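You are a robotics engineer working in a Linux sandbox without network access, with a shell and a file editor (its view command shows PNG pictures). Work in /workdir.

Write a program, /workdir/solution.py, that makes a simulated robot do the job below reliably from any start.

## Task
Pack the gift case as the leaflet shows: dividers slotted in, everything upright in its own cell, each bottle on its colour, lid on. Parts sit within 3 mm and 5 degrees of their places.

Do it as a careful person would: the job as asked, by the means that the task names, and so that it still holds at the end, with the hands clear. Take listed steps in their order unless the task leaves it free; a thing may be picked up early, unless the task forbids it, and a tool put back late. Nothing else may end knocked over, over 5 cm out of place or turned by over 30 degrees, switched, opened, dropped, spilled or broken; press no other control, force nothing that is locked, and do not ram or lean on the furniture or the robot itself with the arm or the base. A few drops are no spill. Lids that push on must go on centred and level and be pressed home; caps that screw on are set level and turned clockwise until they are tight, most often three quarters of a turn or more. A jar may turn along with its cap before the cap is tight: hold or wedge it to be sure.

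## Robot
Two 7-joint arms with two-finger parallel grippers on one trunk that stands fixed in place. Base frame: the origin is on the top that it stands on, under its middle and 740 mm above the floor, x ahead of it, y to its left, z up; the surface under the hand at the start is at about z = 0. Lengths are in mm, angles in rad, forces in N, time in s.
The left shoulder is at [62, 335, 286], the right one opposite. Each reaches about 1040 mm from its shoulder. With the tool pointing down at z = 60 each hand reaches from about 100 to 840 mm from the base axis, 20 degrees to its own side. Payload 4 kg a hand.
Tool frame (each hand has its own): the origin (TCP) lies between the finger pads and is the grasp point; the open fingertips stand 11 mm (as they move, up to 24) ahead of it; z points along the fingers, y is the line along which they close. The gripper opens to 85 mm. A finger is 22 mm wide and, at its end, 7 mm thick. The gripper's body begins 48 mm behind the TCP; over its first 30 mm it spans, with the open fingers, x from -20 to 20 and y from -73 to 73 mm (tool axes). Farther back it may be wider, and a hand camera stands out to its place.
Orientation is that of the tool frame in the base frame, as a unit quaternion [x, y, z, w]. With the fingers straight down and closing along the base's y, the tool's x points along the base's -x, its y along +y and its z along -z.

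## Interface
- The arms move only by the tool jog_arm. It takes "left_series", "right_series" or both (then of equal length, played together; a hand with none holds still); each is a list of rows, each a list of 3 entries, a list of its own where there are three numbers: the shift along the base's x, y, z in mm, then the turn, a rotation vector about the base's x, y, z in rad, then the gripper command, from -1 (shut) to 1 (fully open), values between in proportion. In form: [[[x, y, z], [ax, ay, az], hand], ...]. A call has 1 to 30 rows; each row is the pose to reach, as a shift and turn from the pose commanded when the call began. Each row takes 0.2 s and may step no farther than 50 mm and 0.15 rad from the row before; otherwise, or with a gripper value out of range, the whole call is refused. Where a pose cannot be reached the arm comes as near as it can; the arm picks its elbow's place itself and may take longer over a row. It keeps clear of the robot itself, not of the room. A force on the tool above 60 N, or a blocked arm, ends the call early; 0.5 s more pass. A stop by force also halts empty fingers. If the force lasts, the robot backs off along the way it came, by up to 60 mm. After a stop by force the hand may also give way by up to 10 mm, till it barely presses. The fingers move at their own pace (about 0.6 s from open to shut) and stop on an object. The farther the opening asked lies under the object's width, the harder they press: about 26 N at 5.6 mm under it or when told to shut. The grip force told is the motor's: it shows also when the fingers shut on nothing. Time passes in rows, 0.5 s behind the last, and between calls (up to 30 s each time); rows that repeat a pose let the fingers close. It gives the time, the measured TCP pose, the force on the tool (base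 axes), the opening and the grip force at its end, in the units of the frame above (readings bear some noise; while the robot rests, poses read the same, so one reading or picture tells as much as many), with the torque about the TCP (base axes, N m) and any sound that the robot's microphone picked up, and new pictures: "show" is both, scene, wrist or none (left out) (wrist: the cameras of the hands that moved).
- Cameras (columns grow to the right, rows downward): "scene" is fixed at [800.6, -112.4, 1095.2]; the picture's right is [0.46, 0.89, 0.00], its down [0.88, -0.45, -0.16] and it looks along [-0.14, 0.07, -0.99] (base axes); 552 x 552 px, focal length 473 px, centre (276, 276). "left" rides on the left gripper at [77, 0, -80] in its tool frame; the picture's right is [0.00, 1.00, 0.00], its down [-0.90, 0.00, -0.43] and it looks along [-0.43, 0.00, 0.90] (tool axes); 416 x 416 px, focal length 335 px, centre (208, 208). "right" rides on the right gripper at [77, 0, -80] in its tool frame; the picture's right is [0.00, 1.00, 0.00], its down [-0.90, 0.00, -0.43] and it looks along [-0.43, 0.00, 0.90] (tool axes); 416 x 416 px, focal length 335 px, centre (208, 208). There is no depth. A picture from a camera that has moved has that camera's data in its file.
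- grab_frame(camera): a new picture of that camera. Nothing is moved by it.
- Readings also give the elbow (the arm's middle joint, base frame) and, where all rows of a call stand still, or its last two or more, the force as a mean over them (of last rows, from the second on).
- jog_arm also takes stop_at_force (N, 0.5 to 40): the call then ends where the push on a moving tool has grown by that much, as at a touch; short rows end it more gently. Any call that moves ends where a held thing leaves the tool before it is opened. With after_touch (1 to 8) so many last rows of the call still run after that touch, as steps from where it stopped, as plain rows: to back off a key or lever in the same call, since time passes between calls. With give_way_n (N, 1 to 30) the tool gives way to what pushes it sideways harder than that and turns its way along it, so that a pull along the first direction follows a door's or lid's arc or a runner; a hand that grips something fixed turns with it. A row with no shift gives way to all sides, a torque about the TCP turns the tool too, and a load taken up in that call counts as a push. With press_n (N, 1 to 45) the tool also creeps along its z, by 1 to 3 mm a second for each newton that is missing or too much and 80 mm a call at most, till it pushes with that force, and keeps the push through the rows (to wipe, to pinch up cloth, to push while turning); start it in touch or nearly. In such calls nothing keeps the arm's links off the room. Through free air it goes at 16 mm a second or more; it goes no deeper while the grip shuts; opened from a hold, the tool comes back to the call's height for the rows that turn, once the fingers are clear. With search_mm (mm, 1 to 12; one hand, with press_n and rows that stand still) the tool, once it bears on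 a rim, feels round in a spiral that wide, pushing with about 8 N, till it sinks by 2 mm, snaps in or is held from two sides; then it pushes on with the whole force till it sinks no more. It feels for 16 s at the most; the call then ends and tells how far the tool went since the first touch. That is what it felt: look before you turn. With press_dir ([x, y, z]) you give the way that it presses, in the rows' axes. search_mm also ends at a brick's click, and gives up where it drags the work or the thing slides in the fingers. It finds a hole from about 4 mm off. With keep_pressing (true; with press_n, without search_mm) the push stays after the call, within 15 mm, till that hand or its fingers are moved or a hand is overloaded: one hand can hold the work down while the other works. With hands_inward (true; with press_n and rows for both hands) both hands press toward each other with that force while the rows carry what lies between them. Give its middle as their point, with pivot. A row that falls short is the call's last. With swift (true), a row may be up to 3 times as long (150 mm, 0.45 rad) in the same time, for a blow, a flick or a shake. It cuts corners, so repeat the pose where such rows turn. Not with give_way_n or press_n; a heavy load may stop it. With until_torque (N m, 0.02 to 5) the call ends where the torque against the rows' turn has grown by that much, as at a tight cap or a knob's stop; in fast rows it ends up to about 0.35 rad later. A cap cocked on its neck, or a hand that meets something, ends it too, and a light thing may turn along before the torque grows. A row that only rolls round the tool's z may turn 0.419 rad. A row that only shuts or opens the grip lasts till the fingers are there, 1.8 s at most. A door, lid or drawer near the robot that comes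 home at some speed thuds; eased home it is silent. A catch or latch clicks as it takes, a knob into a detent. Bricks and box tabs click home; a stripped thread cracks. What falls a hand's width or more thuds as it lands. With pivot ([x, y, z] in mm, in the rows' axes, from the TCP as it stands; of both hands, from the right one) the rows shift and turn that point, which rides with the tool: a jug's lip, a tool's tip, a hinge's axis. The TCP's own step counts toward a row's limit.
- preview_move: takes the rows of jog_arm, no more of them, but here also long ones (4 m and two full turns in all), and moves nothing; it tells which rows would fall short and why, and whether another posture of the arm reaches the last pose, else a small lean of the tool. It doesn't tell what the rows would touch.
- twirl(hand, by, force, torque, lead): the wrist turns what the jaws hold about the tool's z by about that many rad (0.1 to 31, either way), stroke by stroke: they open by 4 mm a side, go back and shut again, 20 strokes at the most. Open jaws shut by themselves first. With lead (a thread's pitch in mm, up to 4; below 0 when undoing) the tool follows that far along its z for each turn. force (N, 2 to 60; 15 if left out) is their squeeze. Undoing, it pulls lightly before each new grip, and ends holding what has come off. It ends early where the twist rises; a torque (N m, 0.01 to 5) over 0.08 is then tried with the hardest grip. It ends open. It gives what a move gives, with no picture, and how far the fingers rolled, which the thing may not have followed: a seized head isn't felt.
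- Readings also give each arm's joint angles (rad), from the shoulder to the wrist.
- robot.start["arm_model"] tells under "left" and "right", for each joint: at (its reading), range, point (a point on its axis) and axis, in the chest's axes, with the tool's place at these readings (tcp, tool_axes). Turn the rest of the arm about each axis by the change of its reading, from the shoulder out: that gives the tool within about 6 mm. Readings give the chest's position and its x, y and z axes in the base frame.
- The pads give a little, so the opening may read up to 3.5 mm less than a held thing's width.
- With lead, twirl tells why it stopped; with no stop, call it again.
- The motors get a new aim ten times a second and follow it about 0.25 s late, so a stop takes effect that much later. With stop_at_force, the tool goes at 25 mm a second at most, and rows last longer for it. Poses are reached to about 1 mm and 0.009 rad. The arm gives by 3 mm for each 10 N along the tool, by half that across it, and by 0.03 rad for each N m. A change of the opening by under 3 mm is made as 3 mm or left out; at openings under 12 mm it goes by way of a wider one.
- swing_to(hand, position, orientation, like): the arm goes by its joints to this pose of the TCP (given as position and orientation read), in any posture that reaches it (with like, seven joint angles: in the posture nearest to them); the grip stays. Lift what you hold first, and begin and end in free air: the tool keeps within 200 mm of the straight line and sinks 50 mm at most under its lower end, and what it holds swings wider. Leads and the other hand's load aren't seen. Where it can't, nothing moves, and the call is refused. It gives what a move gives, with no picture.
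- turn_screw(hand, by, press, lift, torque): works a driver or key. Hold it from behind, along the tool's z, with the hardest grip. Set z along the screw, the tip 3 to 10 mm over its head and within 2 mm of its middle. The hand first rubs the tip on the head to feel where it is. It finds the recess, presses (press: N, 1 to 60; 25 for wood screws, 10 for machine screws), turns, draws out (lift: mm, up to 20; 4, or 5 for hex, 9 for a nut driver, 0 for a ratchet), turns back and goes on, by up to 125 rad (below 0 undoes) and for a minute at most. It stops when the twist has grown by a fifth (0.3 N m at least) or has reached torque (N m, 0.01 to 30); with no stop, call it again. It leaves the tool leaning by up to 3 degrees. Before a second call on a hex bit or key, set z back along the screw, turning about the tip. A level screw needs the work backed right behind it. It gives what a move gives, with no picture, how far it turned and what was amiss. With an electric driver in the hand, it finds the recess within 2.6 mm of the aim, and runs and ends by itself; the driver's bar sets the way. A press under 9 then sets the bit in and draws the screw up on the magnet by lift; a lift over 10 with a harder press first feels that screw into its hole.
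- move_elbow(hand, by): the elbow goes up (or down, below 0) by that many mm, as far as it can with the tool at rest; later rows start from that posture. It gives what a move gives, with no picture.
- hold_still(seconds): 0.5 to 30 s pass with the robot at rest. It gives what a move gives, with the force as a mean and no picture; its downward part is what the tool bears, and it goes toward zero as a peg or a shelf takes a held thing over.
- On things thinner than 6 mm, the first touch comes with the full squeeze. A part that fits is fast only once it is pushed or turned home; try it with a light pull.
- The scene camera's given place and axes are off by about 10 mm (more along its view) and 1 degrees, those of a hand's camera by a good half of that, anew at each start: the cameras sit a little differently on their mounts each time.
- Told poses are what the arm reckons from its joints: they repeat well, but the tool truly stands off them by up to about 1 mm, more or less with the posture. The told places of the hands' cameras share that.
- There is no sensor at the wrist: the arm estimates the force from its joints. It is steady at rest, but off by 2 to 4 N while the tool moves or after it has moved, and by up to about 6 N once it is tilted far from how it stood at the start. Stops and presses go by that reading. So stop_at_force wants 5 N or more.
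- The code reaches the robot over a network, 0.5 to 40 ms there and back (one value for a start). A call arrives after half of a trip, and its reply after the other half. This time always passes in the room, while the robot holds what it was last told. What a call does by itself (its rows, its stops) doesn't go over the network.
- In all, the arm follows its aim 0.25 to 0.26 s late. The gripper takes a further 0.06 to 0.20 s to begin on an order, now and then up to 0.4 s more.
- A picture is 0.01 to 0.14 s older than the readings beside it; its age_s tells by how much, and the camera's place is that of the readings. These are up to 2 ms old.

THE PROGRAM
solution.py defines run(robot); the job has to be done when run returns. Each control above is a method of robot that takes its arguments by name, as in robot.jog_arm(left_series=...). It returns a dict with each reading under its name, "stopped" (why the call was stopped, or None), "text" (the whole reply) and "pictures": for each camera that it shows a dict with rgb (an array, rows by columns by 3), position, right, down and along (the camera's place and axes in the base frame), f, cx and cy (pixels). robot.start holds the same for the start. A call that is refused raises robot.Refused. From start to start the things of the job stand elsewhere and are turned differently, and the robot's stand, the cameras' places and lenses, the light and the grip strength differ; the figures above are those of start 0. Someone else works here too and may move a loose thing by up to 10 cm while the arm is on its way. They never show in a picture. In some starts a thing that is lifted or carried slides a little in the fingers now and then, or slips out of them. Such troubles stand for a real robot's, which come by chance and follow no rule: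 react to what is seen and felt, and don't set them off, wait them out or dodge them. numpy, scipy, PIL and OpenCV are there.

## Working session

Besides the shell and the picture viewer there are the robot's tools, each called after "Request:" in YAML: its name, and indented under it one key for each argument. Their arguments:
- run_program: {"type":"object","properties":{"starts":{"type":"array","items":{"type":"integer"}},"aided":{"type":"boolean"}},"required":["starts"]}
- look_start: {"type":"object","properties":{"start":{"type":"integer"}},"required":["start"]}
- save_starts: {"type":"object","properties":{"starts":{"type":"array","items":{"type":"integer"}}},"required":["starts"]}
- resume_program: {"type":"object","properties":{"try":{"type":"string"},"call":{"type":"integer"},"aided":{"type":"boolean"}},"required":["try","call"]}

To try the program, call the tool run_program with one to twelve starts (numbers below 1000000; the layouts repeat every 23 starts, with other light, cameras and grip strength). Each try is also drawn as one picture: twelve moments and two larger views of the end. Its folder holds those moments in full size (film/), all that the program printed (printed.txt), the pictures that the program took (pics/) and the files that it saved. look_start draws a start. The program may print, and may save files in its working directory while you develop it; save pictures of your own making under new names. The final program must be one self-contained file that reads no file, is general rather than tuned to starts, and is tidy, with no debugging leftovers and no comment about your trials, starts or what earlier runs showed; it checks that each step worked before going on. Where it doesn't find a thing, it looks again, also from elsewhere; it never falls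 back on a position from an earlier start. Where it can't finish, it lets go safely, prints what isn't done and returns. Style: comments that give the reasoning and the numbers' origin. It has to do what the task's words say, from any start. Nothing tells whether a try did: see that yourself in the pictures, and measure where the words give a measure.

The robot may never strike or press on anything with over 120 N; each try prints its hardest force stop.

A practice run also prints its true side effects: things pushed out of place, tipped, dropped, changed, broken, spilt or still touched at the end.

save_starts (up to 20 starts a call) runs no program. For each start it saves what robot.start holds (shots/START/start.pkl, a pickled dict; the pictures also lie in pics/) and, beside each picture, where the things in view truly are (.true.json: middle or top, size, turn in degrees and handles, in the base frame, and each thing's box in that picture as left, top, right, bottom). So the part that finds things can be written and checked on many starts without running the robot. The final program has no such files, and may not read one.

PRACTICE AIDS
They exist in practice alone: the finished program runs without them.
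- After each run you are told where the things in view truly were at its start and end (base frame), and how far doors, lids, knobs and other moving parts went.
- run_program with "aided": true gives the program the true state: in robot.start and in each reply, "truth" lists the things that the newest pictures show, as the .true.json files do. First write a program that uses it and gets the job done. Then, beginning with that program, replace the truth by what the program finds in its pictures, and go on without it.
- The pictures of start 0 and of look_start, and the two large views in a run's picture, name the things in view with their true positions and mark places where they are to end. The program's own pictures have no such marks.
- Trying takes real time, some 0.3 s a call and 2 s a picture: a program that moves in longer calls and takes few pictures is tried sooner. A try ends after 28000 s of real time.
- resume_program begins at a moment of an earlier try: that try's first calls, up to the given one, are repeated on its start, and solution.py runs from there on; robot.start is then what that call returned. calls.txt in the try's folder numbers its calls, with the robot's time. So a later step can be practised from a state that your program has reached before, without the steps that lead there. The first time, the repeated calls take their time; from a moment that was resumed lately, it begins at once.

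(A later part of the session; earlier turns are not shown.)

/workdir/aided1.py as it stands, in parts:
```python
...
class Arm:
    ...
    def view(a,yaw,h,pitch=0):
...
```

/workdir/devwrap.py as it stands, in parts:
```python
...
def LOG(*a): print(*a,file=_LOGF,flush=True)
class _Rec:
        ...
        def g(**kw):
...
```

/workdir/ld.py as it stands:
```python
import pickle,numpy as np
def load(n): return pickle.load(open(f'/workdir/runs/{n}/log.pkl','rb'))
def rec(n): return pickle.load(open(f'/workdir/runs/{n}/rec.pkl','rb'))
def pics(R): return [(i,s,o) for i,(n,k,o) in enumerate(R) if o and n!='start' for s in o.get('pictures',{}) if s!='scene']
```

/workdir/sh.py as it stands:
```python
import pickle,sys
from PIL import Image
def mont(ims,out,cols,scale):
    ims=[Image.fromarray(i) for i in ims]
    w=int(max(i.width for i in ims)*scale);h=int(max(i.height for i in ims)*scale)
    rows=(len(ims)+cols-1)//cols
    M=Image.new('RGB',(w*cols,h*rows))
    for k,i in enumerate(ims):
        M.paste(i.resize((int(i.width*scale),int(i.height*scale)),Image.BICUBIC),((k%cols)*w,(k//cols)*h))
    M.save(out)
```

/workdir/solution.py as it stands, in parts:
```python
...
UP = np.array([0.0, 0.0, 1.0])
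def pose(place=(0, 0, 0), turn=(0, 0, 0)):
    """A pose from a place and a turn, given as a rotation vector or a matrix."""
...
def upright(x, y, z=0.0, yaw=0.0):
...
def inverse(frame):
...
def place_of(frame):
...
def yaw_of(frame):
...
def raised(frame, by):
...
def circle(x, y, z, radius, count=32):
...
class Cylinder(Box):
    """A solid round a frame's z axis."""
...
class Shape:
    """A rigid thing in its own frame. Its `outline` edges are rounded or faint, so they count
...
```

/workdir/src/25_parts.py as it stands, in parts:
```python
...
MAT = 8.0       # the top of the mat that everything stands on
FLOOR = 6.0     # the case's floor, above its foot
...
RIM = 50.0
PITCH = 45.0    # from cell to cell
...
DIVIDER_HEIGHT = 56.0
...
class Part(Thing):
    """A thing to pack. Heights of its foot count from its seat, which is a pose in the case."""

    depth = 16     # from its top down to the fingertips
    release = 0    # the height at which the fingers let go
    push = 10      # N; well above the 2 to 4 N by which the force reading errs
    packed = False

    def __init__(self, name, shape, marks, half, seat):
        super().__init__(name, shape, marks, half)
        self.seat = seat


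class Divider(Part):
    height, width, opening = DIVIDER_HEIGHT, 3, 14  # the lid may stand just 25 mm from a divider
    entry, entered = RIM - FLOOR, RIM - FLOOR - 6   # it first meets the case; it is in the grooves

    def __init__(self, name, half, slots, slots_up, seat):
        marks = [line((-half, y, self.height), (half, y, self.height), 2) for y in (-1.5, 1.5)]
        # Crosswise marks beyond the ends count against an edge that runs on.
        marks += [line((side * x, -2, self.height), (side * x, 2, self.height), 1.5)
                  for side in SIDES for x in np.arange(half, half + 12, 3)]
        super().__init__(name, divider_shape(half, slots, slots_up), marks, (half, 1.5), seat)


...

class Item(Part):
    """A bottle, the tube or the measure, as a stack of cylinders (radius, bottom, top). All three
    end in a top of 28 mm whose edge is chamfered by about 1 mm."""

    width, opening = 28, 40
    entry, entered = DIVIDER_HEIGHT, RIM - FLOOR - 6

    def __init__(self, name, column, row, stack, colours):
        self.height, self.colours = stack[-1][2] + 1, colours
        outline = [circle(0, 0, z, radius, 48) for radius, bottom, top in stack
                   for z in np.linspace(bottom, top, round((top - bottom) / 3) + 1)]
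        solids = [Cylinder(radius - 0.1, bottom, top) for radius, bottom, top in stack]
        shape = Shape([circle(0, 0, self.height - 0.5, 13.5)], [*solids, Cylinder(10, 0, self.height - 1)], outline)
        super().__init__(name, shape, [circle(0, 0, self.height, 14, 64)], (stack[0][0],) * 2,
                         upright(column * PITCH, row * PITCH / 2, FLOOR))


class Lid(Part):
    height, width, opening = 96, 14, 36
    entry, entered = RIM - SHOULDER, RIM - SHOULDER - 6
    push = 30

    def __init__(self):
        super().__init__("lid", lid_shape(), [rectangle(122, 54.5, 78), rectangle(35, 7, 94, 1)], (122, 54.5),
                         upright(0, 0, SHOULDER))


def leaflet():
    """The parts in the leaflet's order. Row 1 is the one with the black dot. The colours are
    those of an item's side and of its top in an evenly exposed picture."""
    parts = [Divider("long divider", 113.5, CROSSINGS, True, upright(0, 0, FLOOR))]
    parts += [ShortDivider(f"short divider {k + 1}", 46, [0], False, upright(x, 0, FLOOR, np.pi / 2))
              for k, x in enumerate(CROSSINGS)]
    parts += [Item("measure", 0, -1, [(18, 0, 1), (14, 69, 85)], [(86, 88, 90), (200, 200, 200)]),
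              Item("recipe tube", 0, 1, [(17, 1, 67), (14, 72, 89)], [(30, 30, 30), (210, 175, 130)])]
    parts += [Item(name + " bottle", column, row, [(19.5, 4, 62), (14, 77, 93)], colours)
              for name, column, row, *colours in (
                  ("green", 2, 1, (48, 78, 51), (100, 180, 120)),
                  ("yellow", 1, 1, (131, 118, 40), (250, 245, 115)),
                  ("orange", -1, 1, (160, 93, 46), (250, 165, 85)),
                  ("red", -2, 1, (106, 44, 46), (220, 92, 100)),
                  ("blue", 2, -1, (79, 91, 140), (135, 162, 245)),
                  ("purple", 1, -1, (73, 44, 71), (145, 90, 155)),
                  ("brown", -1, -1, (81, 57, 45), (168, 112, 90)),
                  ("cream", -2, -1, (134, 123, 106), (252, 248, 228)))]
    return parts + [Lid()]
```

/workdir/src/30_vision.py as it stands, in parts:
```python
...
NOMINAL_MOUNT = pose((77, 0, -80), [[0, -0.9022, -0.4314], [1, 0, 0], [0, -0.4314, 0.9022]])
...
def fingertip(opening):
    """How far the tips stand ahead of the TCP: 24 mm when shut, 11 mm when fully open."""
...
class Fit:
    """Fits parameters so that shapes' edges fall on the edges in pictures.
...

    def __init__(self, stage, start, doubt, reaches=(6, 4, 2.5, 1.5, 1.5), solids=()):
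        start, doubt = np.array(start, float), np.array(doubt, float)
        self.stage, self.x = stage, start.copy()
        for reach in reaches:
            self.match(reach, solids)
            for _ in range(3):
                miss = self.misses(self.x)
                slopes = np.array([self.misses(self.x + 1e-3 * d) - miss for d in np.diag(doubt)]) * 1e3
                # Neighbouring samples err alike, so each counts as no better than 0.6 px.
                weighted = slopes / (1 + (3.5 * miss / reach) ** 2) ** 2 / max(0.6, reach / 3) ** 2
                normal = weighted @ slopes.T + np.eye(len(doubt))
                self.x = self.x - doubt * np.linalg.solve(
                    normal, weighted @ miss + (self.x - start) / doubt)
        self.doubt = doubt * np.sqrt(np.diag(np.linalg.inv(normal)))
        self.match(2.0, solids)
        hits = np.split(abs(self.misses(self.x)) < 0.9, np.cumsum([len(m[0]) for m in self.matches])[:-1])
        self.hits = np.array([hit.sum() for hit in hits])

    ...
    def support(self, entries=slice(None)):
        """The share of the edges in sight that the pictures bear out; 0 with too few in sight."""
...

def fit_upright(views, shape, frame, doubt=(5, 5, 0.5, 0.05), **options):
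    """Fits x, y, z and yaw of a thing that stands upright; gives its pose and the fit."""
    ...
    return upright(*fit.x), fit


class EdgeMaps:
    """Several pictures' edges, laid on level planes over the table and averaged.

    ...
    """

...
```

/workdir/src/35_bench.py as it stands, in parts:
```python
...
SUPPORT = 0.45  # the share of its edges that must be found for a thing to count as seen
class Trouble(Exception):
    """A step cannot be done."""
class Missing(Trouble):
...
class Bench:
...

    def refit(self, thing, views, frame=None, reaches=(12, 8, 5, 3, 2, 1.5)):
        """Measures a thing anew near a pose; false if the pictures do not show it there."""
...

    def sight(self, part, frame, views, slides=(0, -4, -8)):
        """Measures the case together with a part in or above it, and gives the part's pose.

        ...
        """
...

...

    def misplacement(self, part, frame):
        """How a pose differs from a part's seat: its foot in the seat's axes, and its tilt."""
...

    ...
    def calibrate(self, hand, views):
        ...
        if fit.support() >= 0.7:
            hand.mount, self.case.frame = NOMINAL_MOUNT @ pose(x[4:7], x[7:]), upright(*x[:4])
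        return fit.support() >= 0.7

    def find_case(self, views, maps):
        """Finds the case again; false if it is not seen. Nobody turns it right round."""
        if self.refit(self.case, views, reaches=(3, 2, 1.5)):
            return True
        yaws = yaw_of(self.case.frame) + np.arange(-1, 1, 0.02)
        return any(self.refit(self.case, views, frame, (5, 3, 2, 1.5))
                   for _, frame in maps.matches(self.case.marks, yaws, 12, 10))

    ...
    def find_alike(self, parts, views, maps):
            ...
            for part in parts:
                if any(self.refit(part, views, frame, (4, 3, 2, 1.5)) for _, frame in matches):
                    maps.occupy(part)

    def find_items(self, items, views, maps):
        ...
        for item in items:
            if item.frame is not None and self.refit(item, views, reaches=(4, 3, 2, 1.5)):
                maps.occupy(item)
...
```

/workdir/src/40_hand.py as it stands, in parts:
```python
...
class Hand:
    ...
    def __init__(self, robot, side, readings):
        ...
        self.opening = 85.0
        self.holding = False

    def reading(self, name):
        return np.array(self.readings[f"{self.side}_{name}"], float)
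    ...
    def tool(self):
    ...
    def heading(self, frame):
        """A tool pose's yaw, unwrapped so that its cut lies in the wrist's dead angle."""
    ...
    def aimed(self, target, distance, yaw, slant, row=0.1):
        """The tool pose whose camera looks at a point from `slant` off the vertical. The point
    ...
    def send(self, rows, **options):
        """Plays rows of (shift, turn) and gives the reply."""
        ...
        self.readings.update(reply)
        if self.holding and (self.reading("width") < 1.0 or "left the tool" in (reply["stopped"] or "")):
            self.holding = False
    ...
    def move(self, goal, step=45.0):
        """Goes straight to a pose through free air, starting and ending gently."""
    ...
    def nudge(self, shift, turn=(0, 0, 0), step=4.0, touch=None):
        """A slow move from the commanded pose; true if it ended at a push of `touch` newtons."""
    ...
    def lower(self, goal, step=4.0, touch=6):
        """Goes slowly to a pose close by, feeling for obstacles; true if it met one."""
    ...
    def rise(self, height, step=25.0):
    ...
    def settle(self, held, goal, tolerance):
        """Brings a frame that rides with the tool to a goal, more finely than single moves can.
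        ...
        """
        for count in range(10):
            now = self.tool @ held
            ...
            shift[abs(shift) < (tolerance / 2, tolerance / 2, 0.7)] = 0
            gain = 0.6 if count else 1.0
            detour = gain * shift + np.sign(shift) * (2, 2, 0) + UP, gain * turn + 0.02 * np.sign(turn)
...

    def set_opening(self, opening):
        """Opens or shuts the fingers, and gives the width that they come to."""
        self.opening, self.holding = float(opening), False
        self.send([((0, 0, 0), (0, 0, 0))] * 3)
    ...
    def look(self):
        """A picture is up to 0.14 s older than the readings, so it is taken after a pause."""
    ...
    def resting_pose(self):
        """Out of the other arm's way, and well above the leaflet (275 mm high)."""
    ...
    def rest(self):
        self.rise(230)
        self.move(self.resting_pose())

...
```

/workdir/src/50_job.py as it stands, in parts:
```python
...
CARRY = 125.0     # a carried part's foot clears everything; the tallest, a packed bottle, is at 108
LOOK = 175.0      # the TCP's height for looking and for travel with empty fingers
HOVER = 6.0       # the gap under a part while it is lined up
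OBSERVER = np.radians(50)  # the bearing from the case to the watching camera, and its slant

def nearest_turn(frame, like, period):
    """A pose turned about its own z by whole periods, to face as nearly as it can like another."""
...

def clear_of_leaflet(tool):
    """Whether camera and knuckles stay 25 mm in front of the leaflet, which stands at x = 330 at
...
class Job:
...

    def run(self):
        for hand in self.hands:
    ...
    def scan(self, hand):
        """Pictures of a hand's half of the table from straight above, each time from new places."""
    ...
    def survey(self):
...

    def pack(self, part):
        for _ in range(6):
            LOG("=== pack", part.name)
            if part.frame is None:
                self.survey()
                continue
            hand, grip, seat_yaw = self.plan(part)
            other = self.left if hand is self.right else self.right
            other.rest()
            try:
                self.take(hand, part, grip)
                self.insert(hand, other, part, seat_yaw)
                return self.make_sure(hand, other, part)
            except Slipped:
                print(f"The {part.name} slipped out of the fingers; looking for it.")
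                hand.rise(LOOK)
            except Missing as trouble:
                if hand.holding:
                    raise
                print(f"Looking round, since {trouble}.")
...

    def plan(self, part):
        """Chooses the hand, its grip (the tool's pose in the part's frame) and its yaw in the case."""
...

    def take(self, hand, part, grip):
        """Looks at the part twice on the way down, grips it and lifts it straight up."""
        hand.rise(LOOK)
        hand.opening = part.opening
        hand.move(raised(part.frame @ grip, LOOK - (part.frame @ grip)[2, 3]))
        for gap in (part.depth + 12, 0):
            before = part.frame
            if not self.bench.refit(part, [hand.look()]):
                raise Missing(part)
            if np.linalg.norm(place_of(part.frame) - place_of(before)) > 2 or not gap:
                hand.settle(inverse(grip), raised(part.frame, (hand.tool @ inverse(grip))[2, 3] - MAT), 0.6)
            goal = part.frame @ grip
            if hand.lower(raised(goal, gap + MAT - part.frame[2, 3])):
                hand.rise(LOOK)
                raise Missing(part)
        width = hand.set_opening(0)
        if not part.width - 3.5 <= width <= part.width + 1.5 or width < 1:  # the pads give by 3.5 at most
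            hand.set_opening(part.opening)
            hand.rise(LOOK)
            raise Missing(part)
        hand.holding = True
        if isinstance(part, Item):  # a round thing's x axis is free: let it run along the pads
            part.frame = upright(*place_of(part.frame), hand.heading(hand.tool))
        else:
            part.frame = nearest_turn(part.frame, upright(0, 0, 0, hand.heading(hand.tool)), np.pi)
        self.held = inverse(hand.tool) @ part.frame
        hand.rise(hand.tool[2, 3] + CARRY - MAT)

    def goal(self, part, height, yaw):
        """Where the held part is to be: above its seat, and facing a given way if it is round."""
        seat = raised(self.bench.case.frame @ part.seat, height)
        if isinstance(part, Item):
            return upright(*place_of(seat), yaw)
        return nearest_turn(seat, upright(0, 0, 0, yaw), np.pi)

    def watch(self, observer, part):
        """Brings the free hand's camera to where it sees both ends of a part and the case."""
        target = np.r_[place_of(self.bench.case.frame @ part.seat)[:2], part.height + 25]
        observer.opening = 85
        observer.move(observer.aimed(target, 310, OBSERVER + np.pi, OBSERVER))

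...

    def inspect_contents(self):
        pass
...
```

View /workdir/v/a.png

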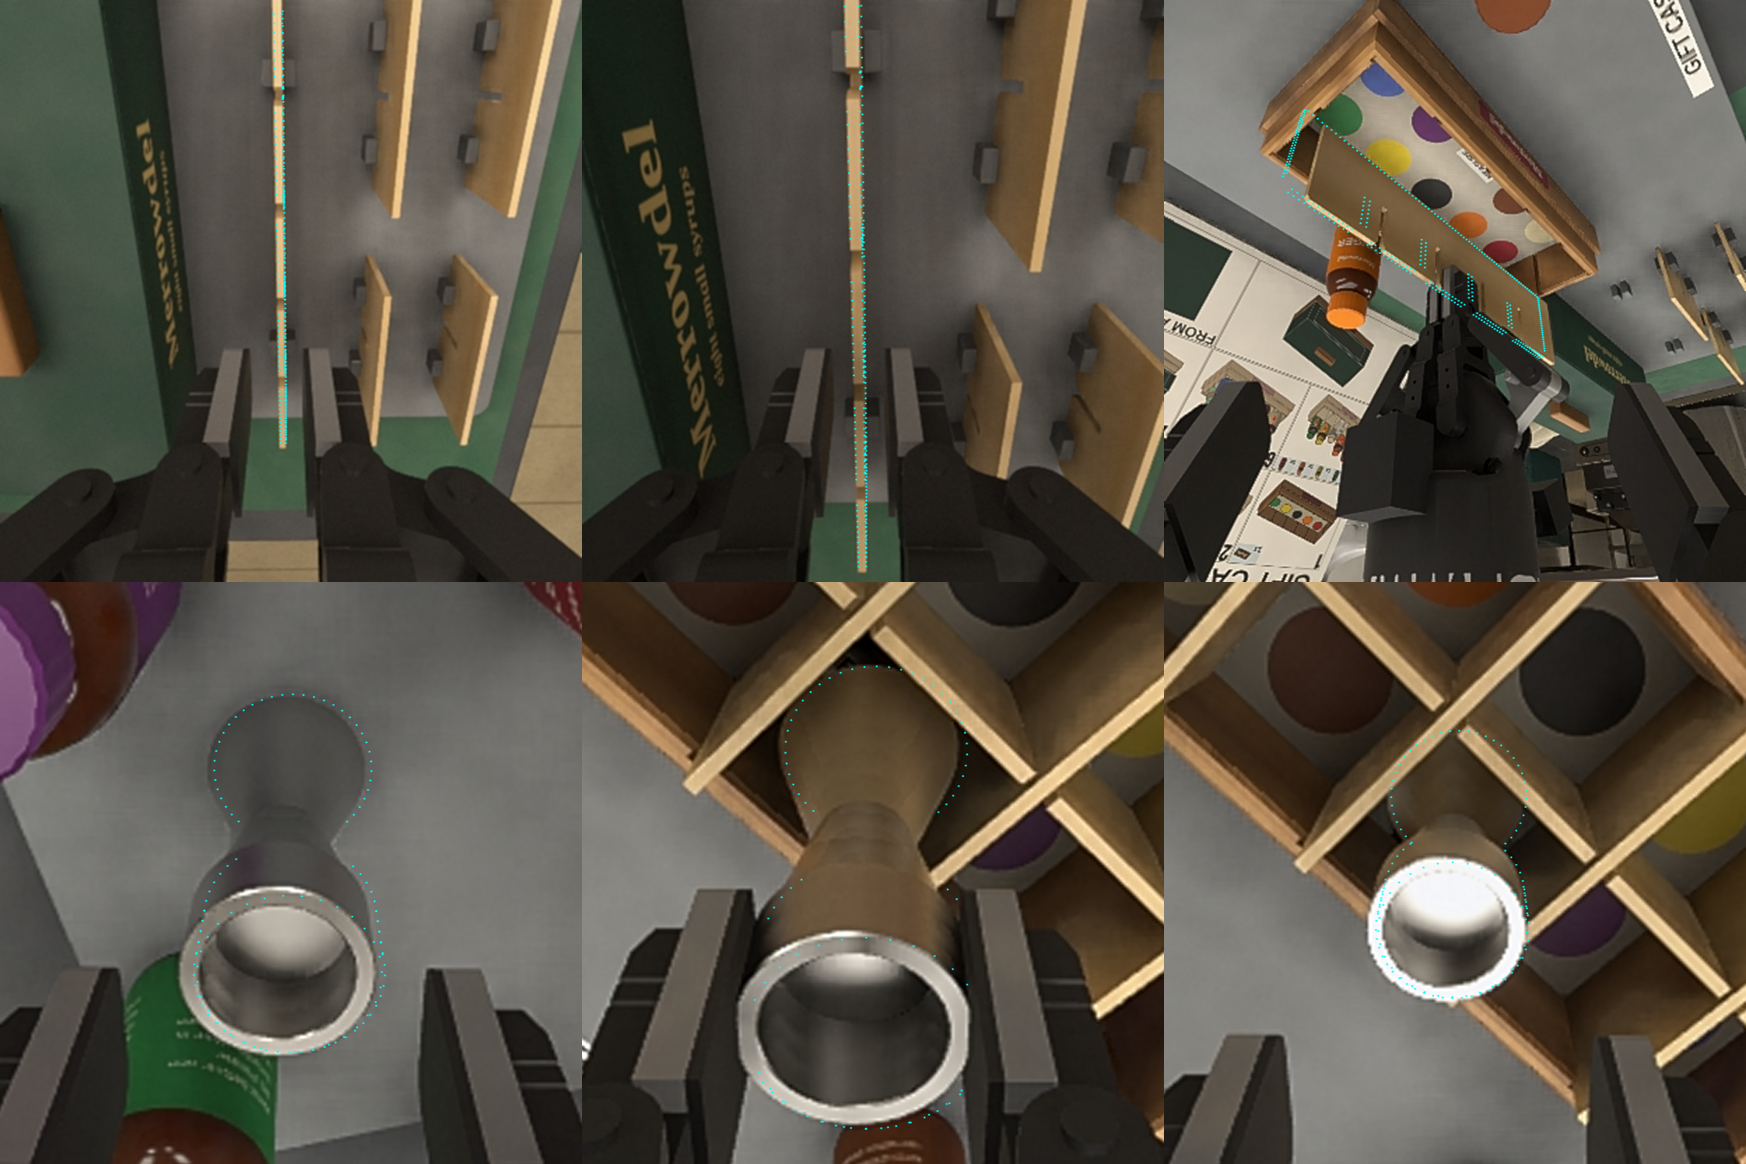

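```bash
cd /workdir && cat > t14.py <<'E'
from dev import *
rows=[]
for run in sys.argv[1:]:
    R=rec(run); cmd={}; last={}
    for i,(n,k,o) in enumerate(R):
        if o is None: continue
        for s in('left','right'):
            if n in('start','swing_to') and (n=='start' or k['hand']==s): cmd[s]=np.array(o[s+'_position'],float); last[s]=np.zeros(3)
            if n=='jog_arm' and s+'_series' in k:
                S=np.array([r[0] for r in k[s+'_series']]); cmd[s]=cmd[s]+S[-1]
                if o['stopped']: cmd[s]=np.array(o[s+'_position'],float)
                e=o[s+'_position']-cmd[s]
                leg=S[-1]-(S[-2] if len(S)>1 else 0)
                kind='look' if 'show' in k else 'grip' if not abs(S).any() else 'settle' if len(S)==3 and (S[0]==S[1]).all() else 'slow' if 'stop_at_force' in k else 'move'
                for a in range(3): rows.append((kind,a,leg[a],S[-1][a],last[s][a],e[a]))
                last[s]=e
import collections
for kind in('look','grip','move','slow','settle'):
    for name,f in(('leg0',lambda r:abs(r[2])<1e-6),('leg+',lambda r:r[2]>1e-6),('leg-',lambda r:r[2]<-1e-6)):
        for ax,g in(('xy',lambda r:r[1]<2),('z',lambda r:r[1]==2)):
            A=np.array([r[2:] for r in rows if r[0]==kind and f(r) and g(r)])
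            if len(A)>4: print(kind,name,ax,len(A),'e mean %.2f sd %.2f | de mean %.2f sd %.2f | corr %.2f'%(A[:,3].mean(),A[:,3].std(),(A[:,3]-A[:,2]).mean(),(A[:,3]-A[:,2]).std(),np.corrcoef(A[:,2],A[:,3])[0,1]))
E
python t14.py 012_start23 012_start24
```

```text
look leg0 xy 370 e mean 0.08 sd 0.42 | de mean -0.00 sd 0.19 | corr 0.91
look leg0 z 185 e mean 0.05 sd 0.36 | de mean 0.04 sd 0.28 | corr 0.74
grip leg0 xy 56 e mean -0.05 sd 0.36 | de mean 0.01 sd 0.16 | corr 0.92
grip leg0 z 28 e mean 0.24 sd 1.06 | de mean 0.10 sd 0.32 | corr 0.95
move leg0 xy 76 e mean -0.04 sd 0.45 | de mean -0.02 sd 0.38 | corr 0.59
move leg+ xy 152 e mean 0.18 sd 0.47 | de mean 0.13 sd 0.41 | corr 0.58
move leg+ z 112 e mean 0.19 sd 0.39 | de mean 0.07 sd 0.67 | corr 0.21
move leg- xy 150 e mean -0.06 sd 0.50 | de mean -0.10 sd 0.43 | corr 0.61
move leg- z 76 e mean -0.11 sd 0.40 | de mean -0.18 sd 0.47 | corr 0.29
slow leg0 xy 50 e mean -0.03 sd 0.41 | de mean 0.04 sd 0.42 | corr 0.42
slow leg+ xy 39 e mean -0.03 sd 0.46 | de mean 0.08 sd 0.39 | corr 0.61
slow leg- xy 33 e mean -0.09 sd 0.42 | de mean -0.21 sd 0.42 | corr 0.55
slow leg- z 61 e mean -0.08 sd 0.79 | de mean -0.07 sd 0.78 | corr 0.22
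settle leg0 xy 43 e mean 0.11 sd 0.43 | de mean 0.03 sd 0.34 | corr 0.69
settle leg+ xy 74 e mean -0.11 sd 0.50 | de mean -0.25 sd 0.35 | corr 0.75
settle leg- xy 83 e mean 0.04 sd 0.49 | de mean 0.20 sd 0.36 | corr 0.74
settle leg- z 100 e mean -0.01 sd 0.38 | de mean 0.01 sd 0.48 | corr 0.19
```

```bash
cd /workdir && python - <<'E'
def sub(f,a,b):
    s=open(f).read(); assert a in s,(f,a); open(f,'w').write(s.replace(a,b,1))
def between(f,a,b,new):
    s=open(f).read(); i=s.index(a); j=s.index(b,i) if b else len(s); open(f,'w').write(s[:i]+new+s[j:])
P='src/25_parts.py'
between(P,'class Item(Part):','class Lid','''class Item(Part):
    """A bottle, the tube or the measure, as a stack of cylinders (radius, bottom, top). All three
    end in a top of 28 mm: a cap or cork with a chamfer of 1 mm, or the measure's sharp rim."""

    width, opening = 28, 40
    entry, entered = DIVIDER_HEIGHT, RIM - FLOOR - 6

    def __init__(self, name, column, row, stack, colours, hollow=False):
        self.height, self.colours = stack[-1][2] + 1, colours
        top = [circle(0, 0, self.height, radius) for radius in (11, 14)] if hollow else [
            circle(0, 0, self.height - 0.5, 13.5)]
        outline = [circle(0, 0, z, radius, 48) for radius, low, high in stack
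                   for z in np.linspace(low, high, round((high - low) / 3) + 1)]
        solids = [Cylinder(radius - 0.1, low, high) for radius, low, high in stack]
        super().__init__(name, Shape(top, [*solids, Cylinder(10, 0, self.height - 1)], outline),
                         [circle(0, 0, self.height, 14, 64)], (stack[0][0],) * 2,
                         upright(column * PITCH, row * PITCH / 2, FLOOR))


''')
sub(P,"[(86, 88, 90), (200, 200, 200)])","[(86, 88, 90), (200, 200, 200)], True)")
between('src/30_vision.py','def fit_upright','class EdgeMaps','')
B='src/35_bench.py'
between(B,'    def refit(','    def sight','''    def refit(self, thing, views, frame=None, judged=slice(None)):
        """Measures an upright thing anew near a pose; false if the `judged` views do not show it.
        The wider search is a second choice, since it can take one edge for another."""
        frame = thing.frame if frame is None else frame
        doubt = (4, 4, 0.5, 1e-4 if isinstance(thing, Item) else 0.03)
        solids, fits = self.solids(thing), []
        for reaches in ((4, 3, 2, 1.5), (14, 10, 7, 5, 3, 2, 1.5)):
            fits.append(Fit(lambda x: [(view, view.camera, thing.shape, frame @ upright(*x)) for view in views],
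                            np.zeros(4), doubt, reaches, solids))
            if fits[-1].support(judged) > 0.7:
                break
        fit = max(fits, key=lambda fit: fit.support(judged))
        x, y, _, yaw = fit.x
        LOG("refit", thing.name, len(fits), place_of(frame @ upright(x, y)), fit.x, round(fit.support(judged), 2), fit.in_sight[-2:])
        if fit.support(judged) >= SUPPORT:
            thing.frame = frame @ upright(x, y, 0, yaw)
        return fit.support(judged) >= SUPPORT

''')
between(B,'    def sight(','    def misplacement','''    def sight(self, part, frame, views, slides):
        """Measures the case together with a part in or above it, and gives the part's pose.

        Only their places relative to each other matter. The first view sets the frame; a second
        one, from the other arm, may be off by that arm's own error (0.7 mm, 4 mrad). The part
        may have slid along the fingers or pivoted between them, so several starts are tried.
        """
        grip = pose((part.height - part.depth / 2) * UP)

        def stage(x):
            cameras = [views[0].camera] + [view.camera @ pose(x[10:13], x[13:]) for view in views[1:]]
            placed = frame @ grip @ pose(x[4:7], x[7:10]) @ inverse(grip)
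            return [(view, camera, shape, where) for view, camera in zip(views, cameras)
                    for shape, where in ((self.case.shape, upright(*x[:4])), (part.shape, placed))]

        of_case, of_part = np.s_[0::2], np.s_[1::2]
        doubt = [3, 3, 0.5, 0.02, 1.5, 1, 4, 0.015, 0.04, 0.015] + ([0.7] * 3 + [0.004] * 3) * len(views[1:])
        starts = [(0, slide, pivot) for pivot in (0, 0.04, -0.04) for slide in slides] + [(-4, 0, 0), (4, 0, 0)]
        solids, fits = self.solids(self.case, part) + views[0].fingers * len(views[1:]), []
        for along, slide, pivot in starts:
            start = np.zeros(len(doubt))
            start[[0, 1, 2, 3, 4, 6, 8]] = *place_of(self.case.frame), yaw_of(self.case.frame), along, slide, pivot
            fits.append(Fit(stage, start, doubt, (7, 5, 3, 2, 1.5, 1.5), solids))
            if min(fits[-1].support(of_case), fits[-1].support(of_part)) > 0.82:
                break
        fit = max(fits, key=lambda fit: fit.support(of_case) + fit.support(of_part))
        LOG("sight", len(fits), "sup", fit.hits / np.maximum(fit.in_sight, 1), fit.in_sight, "dcase", fit.x[:3] - place_of(self.case.frame),
            round(1e3 * (fit.x[3] - yaw_of(self.case.frame)), 1), "dpart", fit.x[4:7], (fit.x[7:10] * 1e3).round())
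        if fit.support(of_case) < SUPPORT:
            raise Missing(self.case)
        self.case.frame = upright(*fit.x[:2], MAT, fit.x[3])
        if fit.support(of_part) < SUPPORT:
            raise Missing(part)
        return raised(stage(fit.x)[1][3], MAT - fit.x[2])

''')
sub(B,"hand.mount, self.case.frame = NOMINAL_MOUNT @ pose(x[4:7], x[7:]), upright(*x[:4])","hand.mount, self.case.frame = NOMINAL_MOUNT @ pose(x[4:7], x[7:]), upright(*x[:2], MAT, x[3])")
sub(B,"self.refit(self.case, views, reaches=(3, 2, 1.5))","self.refit(self.case, views)")
sub(B,"self.refit(self.case, views, frame, (5, 3, 2, 1.5))","self.refit(self.case, views, frame)")
sub(B,"self.refit(part, views, frame, (4, 3, 2, 1.5))","self.refit(part, views, frame)")
sub(B,"self.refit(item, views, reaches=(4, 3, 2, 1.5))","self.refit(item, views)")
sub('src/30_vision.py',"        self.doubt = doubt * np.sqrt(np.diag(np.linalg.inv(normal)))\n","")
sub('src/30_vision.py',"reaches=(6, 4, 2.5, 1.5, 1.5), solids=()","reaches, solids=()")
Hd='src/40_hand.py'
sub(Hd,"        self.holding = False\n\n    def reading","        self.held = None  # the pose of what it holds, in the tool frame\n\n    def reading")
sub(Hd,"        if self.holding and (","        if self.held is not None and (")
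sub(Hd,"            self.holding = False\n            raise","            self.held = None\n            raise")
sub(Hd,"self.opening, self.holding = float(opening), False","self.opening, self.held = float(opening), None")
sub(Hd,"for count in range(10):","for _ in range(6):")
between(Hd,"            gain = 0.6 if count","    def set_opening",'''            # Under 1 mm, much of the error is the last move's chance, which the next won't repeat.
            shift -= np.clip(0.5 * shift, -0.3, 0.3)
            detour = shift - np.sign(shift) * (2, 2, 0) + UP, turn - 0.02 * np.sign(turn)
            self.send([detour, detour, (shift, turn)])

''')
J='src/50_job.py'
between(J,"    def pack(self, part):","    def plan(",'''    def pack(self, part):
        for _ in range(6):
            LOG("=== pack", part.name)
            if part.frame is None:
                self.survey()
                continue
            hand, grip, yaw = self.plan(part)
            try:
                self.take(hand, part, grip)
                self.deliver(hand, part, yaw)
                if self.make_sure(hand, part):
                    return
            except (Slipped, Missing) as trouble:
                print(f"Looking for the {part.name} again: {trouble}.")
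                self.put_back(hand, part)
                part.frame = None
        raise Trouble(f"the {part.name} could not be " + ("found" if part.frame is None else "packed"))

''')
between(J,"    def take(self","    def inspect_contents",'''    def take(self, hand, part, grip):
        """Looks at the part twice on the way down, grips it and lifts it straight up."""
        self.other(hand).rest()
        hand.rise(LOOK)
        hand.opening = part.opening
        # A long part needs distance to fit in the picture, and a divider shows its length only from aside.
        first = part.frame @ grip
        first[:3, 3] = first[0, 3] - 45 * isinstance(part, Divider), first[1, 3], LOOK + part.half[0]
        hand.move(first)
        views = []
        for gap in (part.depth + 12, 0):
            views.append(hand.look())
            if not self.bench.refit(part, views, judged=np.s_[-1:]):
                raise Missing(part)
            goal = raised(part.frame @ grip, gap)
            if gap:
                hand.move(raised(goal, max(CLEAR + fingertip(0) - goal[2, 3], 0)))
            else:
                hand.settle(np.eye(4), raised(goal, hand.tool[2, 3] - goal[2, 3]), 1.0)
            if hand.lower(goal):
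                raise Missing(part)
        width = hand.set_opening(0)
        if not max(part.width - 3.5, 1) <= width <= part.width + 1.5:  # the pads give by 3.5 at most
            hand.set_opening(part.opening)
            raise Missing(part)
        part.frame = part.facing(part.frame, hand.heading(hand.tool))
        hand.held = inverse(hand.tool) @ part.frame
        hand.rise(hand.tool[2, 3] + CARRY - part.frame[2, 3])

    def put_back(self, hand, part):
        """Sets a part that is still held down where it came from, and withdraws."""
        if hand.held is not None:
            hand.rise(hand.tool[2, 3] + CARRY - (hand.tool @ hand.held)[2, 3])
            self.other(hand).rest()
            hand.move(raised(part.frame, CARRY - part.frame[2, 3]) @ inverse(hand.held))
            for _ in range(5):  # a divider may have to be offered to its holder several times
                hand.lower(raised(part.frame, 25) @ inverse(hand.held))
                hand.settle(hand.held, raised(part.frame, 25), 0.3)
                hand.nudge(-26 * UP, step=1.5, touch=6)
                if (hand.tool @ hand.held)[2, 3] < part.frame[2, 3] + 6:
                    hand.set_opening(part.opening)
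                    break
            else:
                raise Trouble(f"the {part.name} is kept in hand, since it cannot be set down safely")
        hand.rise(LOOK)

    def seat(self, part, height, yaw):
        """A part's pose above its seat, for a hand that comes at a given yaw."""
        return part.facing(raised(self.bench.case.frame @ part.seat, height), yaw)

    def views_of(self, hand, part):
        """Dividers and the lid hide their own ends from the hand's camera, so the other hand watches."""
        return [hand.look()] if isinstance(part, Item) else [hand.look(), self.other(hand).look()]

    def measure(self, hand, part):
        """Measures how the part is held; gives its foot's place over the seat, and its tilt."""
        frame = self.bench.sight(part, hand.tool @ hand.held, self.views_of(hand, part), (0, -4, -8))
        hand.held = inverse(hand.tool) @ frame
        foot, tilt = self.bench.misplacement(part, frame)
        LOG("   foot", foot, "tilt", round(tilt * 1e3), "held", place_of(hand.held))
        return foot, tilt

    def deliver(self, hand, part, yaw):
        """Carries the held part to the case and leaves it in its seat."""
        other, height = self.other(hand), CARRY - MAT - part.seat[2, 3]
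        for _ in range(3):
            hand.move(self.seat(part, height, yaw) @ inverse(hand.held))
            if not isinstance(part, Item):
                other.opening = 85
                target = np.r_[place_of(self.seat(part, 0, yaw))[:2], part.height + 25]
                other.move(other.aimed(target, 310, OBSERVER + np.pi, OBSERVER))
            try:
                self.measure(hand, part)
                hand.settle(hand.held, self.seat(part, height, yaw), 1.5)
                return self.insert(hand, part, yaw)
            except Missing as trouble:
                if trouble.thing is not self.bench.case:
                    raise
                print(f"Looking round: {trouble}.")
                hand.rest()
                views = self.scan(other)
                self.bench.find_case(views, EdgeMaps(views, 1.2))
        raise Missing(self.bench.case)

    def insert(self, hand, part, yaw):
        """Lines the part up just above the case, lowers it in and lets go once it is down."""
        hover = part.entry + HOVER
        for _ in range(6):
            hand.lower(self.seat(part, hover, yaw) @ inverse(hand.held))
            for _ in range(3):
                hand.settle(hand.held, self.seat(part, hover, yaw), part.aim)
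                foot, tilt = self.measure(hand, part)
                if np.hypot(*foot[:2]) < 1.5 * part.aim and tilt < 0.015 and foot[2] > part.entry + 1:
                    break
            # A part that catches at one end pivots in the fingers before any force shows, so the
            # first few mm are checked by eye.
            if not hand.nudge((part.entered - foot[2]) * UP, step=1.0, touch=6):
                before = tilt
                foot, tilt = self.measure(hand, part)
                if foot[2] < part.entered + 3 and tilt < before + 0.015:
                    hand.nudge((part.release - foot[2]) * UP, step=2.0, touch=part.push)
                    foot, tilt = self.bench.misplacement(part, hand.tool @ hand.held)
                    LOG("   down", foot)
                    if foot[2] < part.release + 6:  # it may have slid down a little meanwhile
                        hand.set_opening(part.opening)
                        return
            LOG("   BLOCKED")
            hand.nudge((hover + 4 - self.bench.misplacement(part, hand.tool @ hand.held)[0][2]) * UP)
            self.measure(hand, part)
        raise Trouble(f"the {part.name} does not go in")

    def make_sure(self, hand, part):
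        """Whether a part sits in its seat. A divider or the lid is pressed home if it stands high."""
        above = raised(hand.tool, max(LOOK - hand.tool[2, 3], 50))
        yaw = hand.heading(above)
        for _ in range(3):
            hand.move(above, 25)
            frame = self.bench.sight(part, self.seat(part, 0, yaw), self.views_of(hand, part), (0, 5, 11, 17))
            foot, tilt = self.bench.misplacement(part, frame)
            LOG("   seated", foot, "tilt", round(tilt * 1e3))
            part.packed = np.hypot(*foot[:2]) < 2.3 and foot[2] < 2 and tilt < 0.05
            if part.packed or isinstance(part, Item):
                part.frame = upright(*place_of(frame)[:2], MAT + part.seat[2, 3], yaw_of(frame))
                return part.packed
            hand.set_opening(0)
            top = place_of(self.seat(part, part.height + fingertip(0), yaw))
            hand.lower(pose(top + (foot[2] + 5) * UP))
            hand.lower(pose(top - 5 * UP), 1.0, part.push + 5)
        raise Trouble(f"the {part.name} does not go home")

''')
between(J,"def nearest_turn","def clear_of","")
sub(J,"LOOK = 175.0 ","CLEAR = 120.0     # and so do empty fingertips\nLOOK = 175.0 ")
sub(J,"    def run(self):","    def other(self, hand):\n        return self.left if hand is self.right else self.right\n\n    def run(self):")
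sub(P,"        self.seat = seat\n",'''        self.seat = seat

    def facing(self, frame, yaw):
        """The same pose or its half turn, whichever has its x axis nearer to a yaw."""
        return frame @ upright(0, 0, 0, np.pi * np.round((yaw - yaw_of(frame)) / np.pi))
''')
sub(P,'''                         upright(column * PITCH, row * PITCH / 2, FLOOR))
''','''                         upright(column * PITCH, row * PITCH / 2, FLOOR))

    def facing(self, frame, yaw):
        return upright(*place_of(frame), yaw)
''')
sub(P,"    packed = False\n","    aim = 0.6      # how closely it is lined up: a cell leaves a bottle 1.5 mm a side\n    packed = False\n")
sub(P,"    entry, entered = RIM - FLOOR, RIM - FLOOR - 6 ","    aim = 0.35                                      # the grooves leave it 0.5 mm at each end\n    entry, entered = RIM - FLOOR, RIM - FLOOR - 6 ")
sub(Hd,'''        self.rise(230)
        self.move(self.resting_pose())''','''        if np.linalg.norm(place_of(self.tool) - place_of(self.resting_pose())) > 5:
            self.rise(230)
            self.move(self.resting_pose())''')
E
python mk.py devwrap.py && python -m pyflakes solution.py 2>/dev/null | head; python t12.py 9 | tail -2
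```

```text
9 times 6.583002328872681 1.2864429950714111 22.45463514328003
9 0.4 0.8 0.6 0.6 0.5 0.5 0.5 0.8 0.6 0.6 0.6 0.4 0.7 0.5 0.6 0.6
```

Request:
run_program:
  starts: [25,26,31,41]

```text
start 25: the program ran to its end; ended at 761 s after 413 calls; force stops 0; side effects: none; picture: runs/013_start25/film.png
truly, at the start (base frame, mm): long divider middle [560.0, -270.0, 36.0], turned 90.0 degrees; short divider middle [660.0, -335.0, 36.0], turned 90.0 degrees; short divider middle [660.0, -205.0, 36.0], turned 90.0 degrees; short divider middle [610.0, -335.0, 36.0], turned 90.0 degrees; short divider middle [610.0, -205.0, 36.0], turned 90.0 degrees; cherry gift bottle middle [478.0, 344.0, 55.0], turned 42.0 degrees; ginger gift bottle middle [695.0, 128.0, 55.0], turned -148.0 degrees; lemon gift bottle middle [390.0, 291.0, 55.0], turned 140.0 degrees; mint gift bottle middle [550.0, 403.0, 55.0], turned -111.0 degrees; vanilla gift bottle middle [556.0, 299.0, 55.0], turned -41.0 degrees; cinnamon gift bottle middle [384.0, 72.0, 55.0], turned 124.0 degrees; elderberry gift bottle middle [635.0, 270.0, 55.0], turned 56.0 degrees; lavender gift bottle middle [644.0, -4.0, 55.0], turned -55.0 degrees; recipe tube middle [437.0, 420.0, 53.0], turned -10.0 degrees; bar measure middle [699.0, 353.0, 51.0], turned 121.0 degrees; gift case lid middle [436.0, -288.0, 56.0], turned -98.0 degrees
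truly, at the end (base frame, mm): long divider middle [525.0, 20.0, 42.0], turned 90.0 degrees; short divider middle [525.0, -48.0, 42.0], turned -180.0 degrees; short divider middle [525.0, -2.0, 42.0], turned 180.0 degrees; short divider middle [525.0, 42.0, 42.0], turned 180.0 degrees; short divider middle [525.0, 87.0, 42.0], turned 180.0 degrees; cherry gift bottle middle [478.0, 344.0, 55.0], turned 42.0 degrees; ginger gift bottle middle [695.0, 128.0, 55.0], turned -148.0 degrees; lemon gift bottle middle [390.0, 291.0, 55.0], turned 140.0 degrees; mint gift bottle middle [550.0, 403.0, 55.0], turned -111.0 degrees; vanilla gift bottle middle [556.0, 299.0, 55.0], turned -41.0 degrees; cinnamon gift bottle middle [384.0, 72.0, 55.0], turned 124.0 degrees; elderberry gift bottle middle [635.0, 270.0, 55.0], turned 56.0 degrees; lavender gift bottle middle [644.0, -4.0, 55.0], turned -55.0 degrees; recipe tube middle [437.0, 420.0, 53.0], turned -10.0 degrees; bar measure middle [548.0, 20.0, 57.0], turned 91.0 degrees; gift case lid middle [436.0, -288.0, 56.0], turned -98.0 degrees
Looking for the measure again: the measure is not where it was last seen.
Stopped: the measure could not be found.
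Not done: measure, recipe tube, green bottle, yellow bottle, orange bottle, red bottle, blue bottle, purple bottle, brown bottle, cream bottle, lid.

start 26: the program ran to its end; ended at 817 s after 440 calls; force stops 0; side effects: none; picture: runs/013_start26/film.png
truly, at the start (base frame, mm): long divider middle [560.0, -270.0, 36.0], turned 90.0 degrees; short divider middle [660.0, -335.0, 36.0], turned 90.0 degrees; short divider middle [660.0, -205.0, 36.0], turned 90.0 degrees; short divider middle [610.0, -335.0, 36.0], turned 90.0 degrees; short divider middle [610.0, -205.0, 36.0], turned 90.0 degrees; cherry gift bottle middle [698.0, 293.0, 55.0], turned 174.0 degrees; ginger gift bottle middle [386.0, 97.0, 55.0], turned 57.0 degrees; lemon gift bottle middle [384.0, 299.0, 55.0], turned -67.0 degrees; mint gift bottle middle [461.0, 444.0, 55.0], turned -58.0 degrees; vanilla gift bottle middle [553.0, 374.0, 55.0], turned 85.0 degrees; cinnamon gift bottle middle [517.0, 183.0, 55.0], turned -126.0 degrees; elderberry gift bottle middle [610.0, 266.0, 55.0], turned 67.0 degrees; lavender gift bottle middle [412.0, -7.0, 55.0], turned 132.0 degrees; recipe tube middle [615.0, 409.0, 53.0], turned 20.0 degrees; bar measure middle [481.0, 338.0, 51.0], turned 147.0 degrees; gift case lid middle [450.0, -270.0, 56.0], turned 90.0 degrees
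truly, at the end (base frame, mm): long divider middle [525.0, 20.0, 42.0], turned -90.0 degrees; short divider middle [525.0, -47.0, 42.0], turned 180.0 degrees; short divider middle [525.0, -3.0, 42.0], turned 180.0 degrees; short divider middle [525.0, 87.0, 42.0], turned 180.0 degrees; short divider middle [525.0, 42.0, 42.0], turned -180.0 degrees; cherry gift bottle middle [698.0, 293.0, 55.0], turned 174.0 degrees; ginger gift bottle middle [386.0, 97.0, 55.0], turned 57.0 degrees; lemon gift bottle middle [384.0, 299.0, 55.0], turned -67.0 degrees; mint gift bottle middle [461.0, 444.0, 55.0], turned -58.0 degrees; vanilla gift bottle middle [553.0, 374.0, 55.0], turned 85.0 degrees; cinnamon gift bottle middle [517.0, 183.0, 55.0], turned -126.0 degrees; elderberry gift bottle middle [610.0, 266.0, 55.0], turned 67.0 degrees; lavender gift bottle middle [412.0, -7.0, 55.0], turned 132.0 degrees; recipe tube middle [615.0, 409.0, 53.0], turned 20.0 degrees; bar measure middle [548.0, 19.0, 57.0], turned -168.0 degrees; gift case lid middle [450.0, -270.0, 56.0], turned 90.0 degrees
Looking for the measure again: the measure is not where it was last seen.
Stopped: the measure could not be found.
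Not done: measure, recipe tube, green bottle, yellow bottle, orange bottle, red bottle, blue bottle, purple bottle, brown bottle, cream bottle, lid.

start 31: the program ran to its end; ended at 479 s after 235 calls; force stops 0; side effects: none; picture: runs/013_start31/film.png
truly, at the start (base frame, mm): long divider middle [560.0, -270.0, 36.0], turned 90.0 degrees; short divider middle [660.0, -335.0, 36.0], turned 90.0 degrees; short divider middle [660.0, -205.0, 36.0], turned 90.0 degrees; short divider middle [610.0, -335.0, 36.0], turned 90.0 degrees; short divider middle [610.0, -205.0, 36.0], turned 90.0 degrees; cherry gift bottle middle [587.0, 272.0, 55.0], turned -168.0 degrees; ginger gift bottle middle [664.0, -4.0, 55.0], turned -35.0 degrees; lemon gift bottle middle [460.0, 406.0, 55.0], turned -100.0 degrees; mint gift bottle middle [607.0, 414.0, 55.0], turned -58.0 degrees; vanilla gift bottle middle [529.0, 353.0, 55.0], turned 161.0 degrees; cinnamon gift bottle middle [387.0, -7.0, 55.0], turned 108.0 degrees; elderberry gift bottle middle [695.0, 384.0, 55.0], turned -5.0 degrees; lavender gift bottle middle [606.0, 210.0, 55.0], turned -62.0 degrees; recipe tube middle [529.0, 443.0, 53.0], turned 84.0 degrees; bar measure middle [592.0, 349.0, 51.0], turned -81.0 degrees; gift case lid middle [480.0, -254.0, 56.0], turned -84.0 degrees
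truly, at the end (base frame, mm): long divider middle [526.0, 12.0, 39.0], turned 99.0 degrees; short divider middle [660.0, -335.0, 36.0], turned 90.0 degrees; short divider middle [660.0, -205.0, 36.0], turned 90.0 degrees; short divider middle [610.0, -335.0, 36.0], turned 90.0 degrees; short divider middle [610.0, -205.0, 36.0], turned 90.0 degrees; cherry gift bottle middle [587.0, 272.0, 55.0], turned -168.0 degrees; ginger gift bottle middle [664.0, -4.0, 55.0], turned -35.0 degrees; lemon gift bottle middle [460.0, 406.0, 55.0], turned -100.0 degrees; mint gift bottle middle [607.0, 414.0, 55.0], turned -58.0 degrees; vanilla gift bottle middle [529.0, 353.0, 55.0], turned 161.0 degrees; cinnamon gift bottle middle [387.0, -7.0, 55.0], turned 108.0 degrees; elderberry gift bottle middle [695.0, 384.0, 55.0], turned -5.0 degrees; lavender gift bottle middle [606.0, 210.0, 55.0], turned -62.0 degrees; recipe tube middle [529.0, 443.0, 53.0], turned 84.0 degrees; bar measure middle [592.0, 349.0, 51.0], turned -81.0 degrees; gift case lid middle [480.0, -254.0, 56.0], turned -84.0 degrees
Stopped: the long divider does not go home.
Not done: long divider, short divider 1, short divider 2, short divider 3, short divider 4, measure, recipe tube, green bottle, yellow bottle, orange bottle, red bottle, blue bottle, purple bottle, brown bottle, cream bottle, lid.

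start 41: the program ran to its end; ended at 806 s after 438 calls; force stops 0; side effects: none; picture: runs/013_start41/film.png
truly, at the start (base frame, mm): long divider middle [510.0, -170.0, 36.0], turned 90.0 degrees; short divider middle [610.0, -235.0, 36.0], turned 90.0 degrees; short divider middle [610.0, -105.0, 36.0], turned 90.0 degrees; short divider middle [560.0, -235.0, 36.0], turned 90.0 degrees; short divider middle [560.0, -105.0, 36.0], turned 90.0 degrees; cherry gift bottle middle [562.0, 379.0, 55.0], turned -136.0 degrees; ginger gift bottle middle [602.0, 232.0, 55.0], turned 157.0 degrees; lemon gift bottle middle [388.0, 520.0, 55.0], turned 106.0 degrees; mint gift bottle middle [628.0, 525.0, 55.0], turned 56.0 degrees; vanilla gift bottle middle [461.0, 473.0, 55.0], turned -3.0 degrees; cinnamon gift bottle middle [348.0, 107.0, 55.0], turned -135.0 degrees; elderberry gift bottle middle [565.0, 451.0, 55.0], turned 79.0 degrees; lavender gift bottle middle [335.0, 250.0, 55.0], turned -95.0 degrees; recipe tube middle [495.0, 540.0, 53.0], turned -87.0 degrees; bar measure middle [647.0, 401.0, 51.0], turned -75.0 degrees; gift case lid middle [400.0, -170.0, 56.0], turned 90.0 degrees
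truly, at the end (base frame, mm): long divider middle [475.0, 120.0, 42.0], turned -90.0 degrees; short divider middle [475.0, 142.0, 42.0], turned -180.0 degrees; short divider middle [475.0, 52.0, 42.0], turned 180.0 degrees; short divider middle [475.0, 187.0, 42.0], turned 180.0 degrees; short divider middle [475.0, 98.0, 42.0], turned 180.0 degrees; cherry gift bottle middle [562.0, 379.0, 55.0], turned -136.0 degrees; ginger gift bottle middle [602.0, 232.0, 55.0], turned 157.0 degrees; lemon gift bottle middle [388.0, 520.0, 55.0], turned 106.0 degrees; mint gift bottle middle [628.0, 525.0, 55.0], turned 56.0 degrees; vanilla gift bottle middle [461.0, 473.0, 55.0], turned -3.0 degrees; cinnamon gift bottle middle [348.0, 107.0, 55.0], turned -135.0 degrees; elderberry gift bottle middle [565.0, 451.0, 55.0], turned 79.0 degrees; lavender gift bottle middle [335.0, 250.0, 55.0], turned -95.0 degrees; recipe tube middle [495.0, 540.0, 53.0], turned -87.0 degrees; bar measure middle [498.0, 120.0, 57.0], turned -31.0 degrees; gift case lid middle [400.0, -170.0, 56.0], turned 90.0 degrees
Looking for the measure again: the measure is not where it was last seen.
Stopped: the measure could not be found.
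Not done: measure, recipe tube, green bottle, yellow bottle, orange bottle, red bottle, blue bottle, purple bottle, brown bottle, cream bottle, lid.
```

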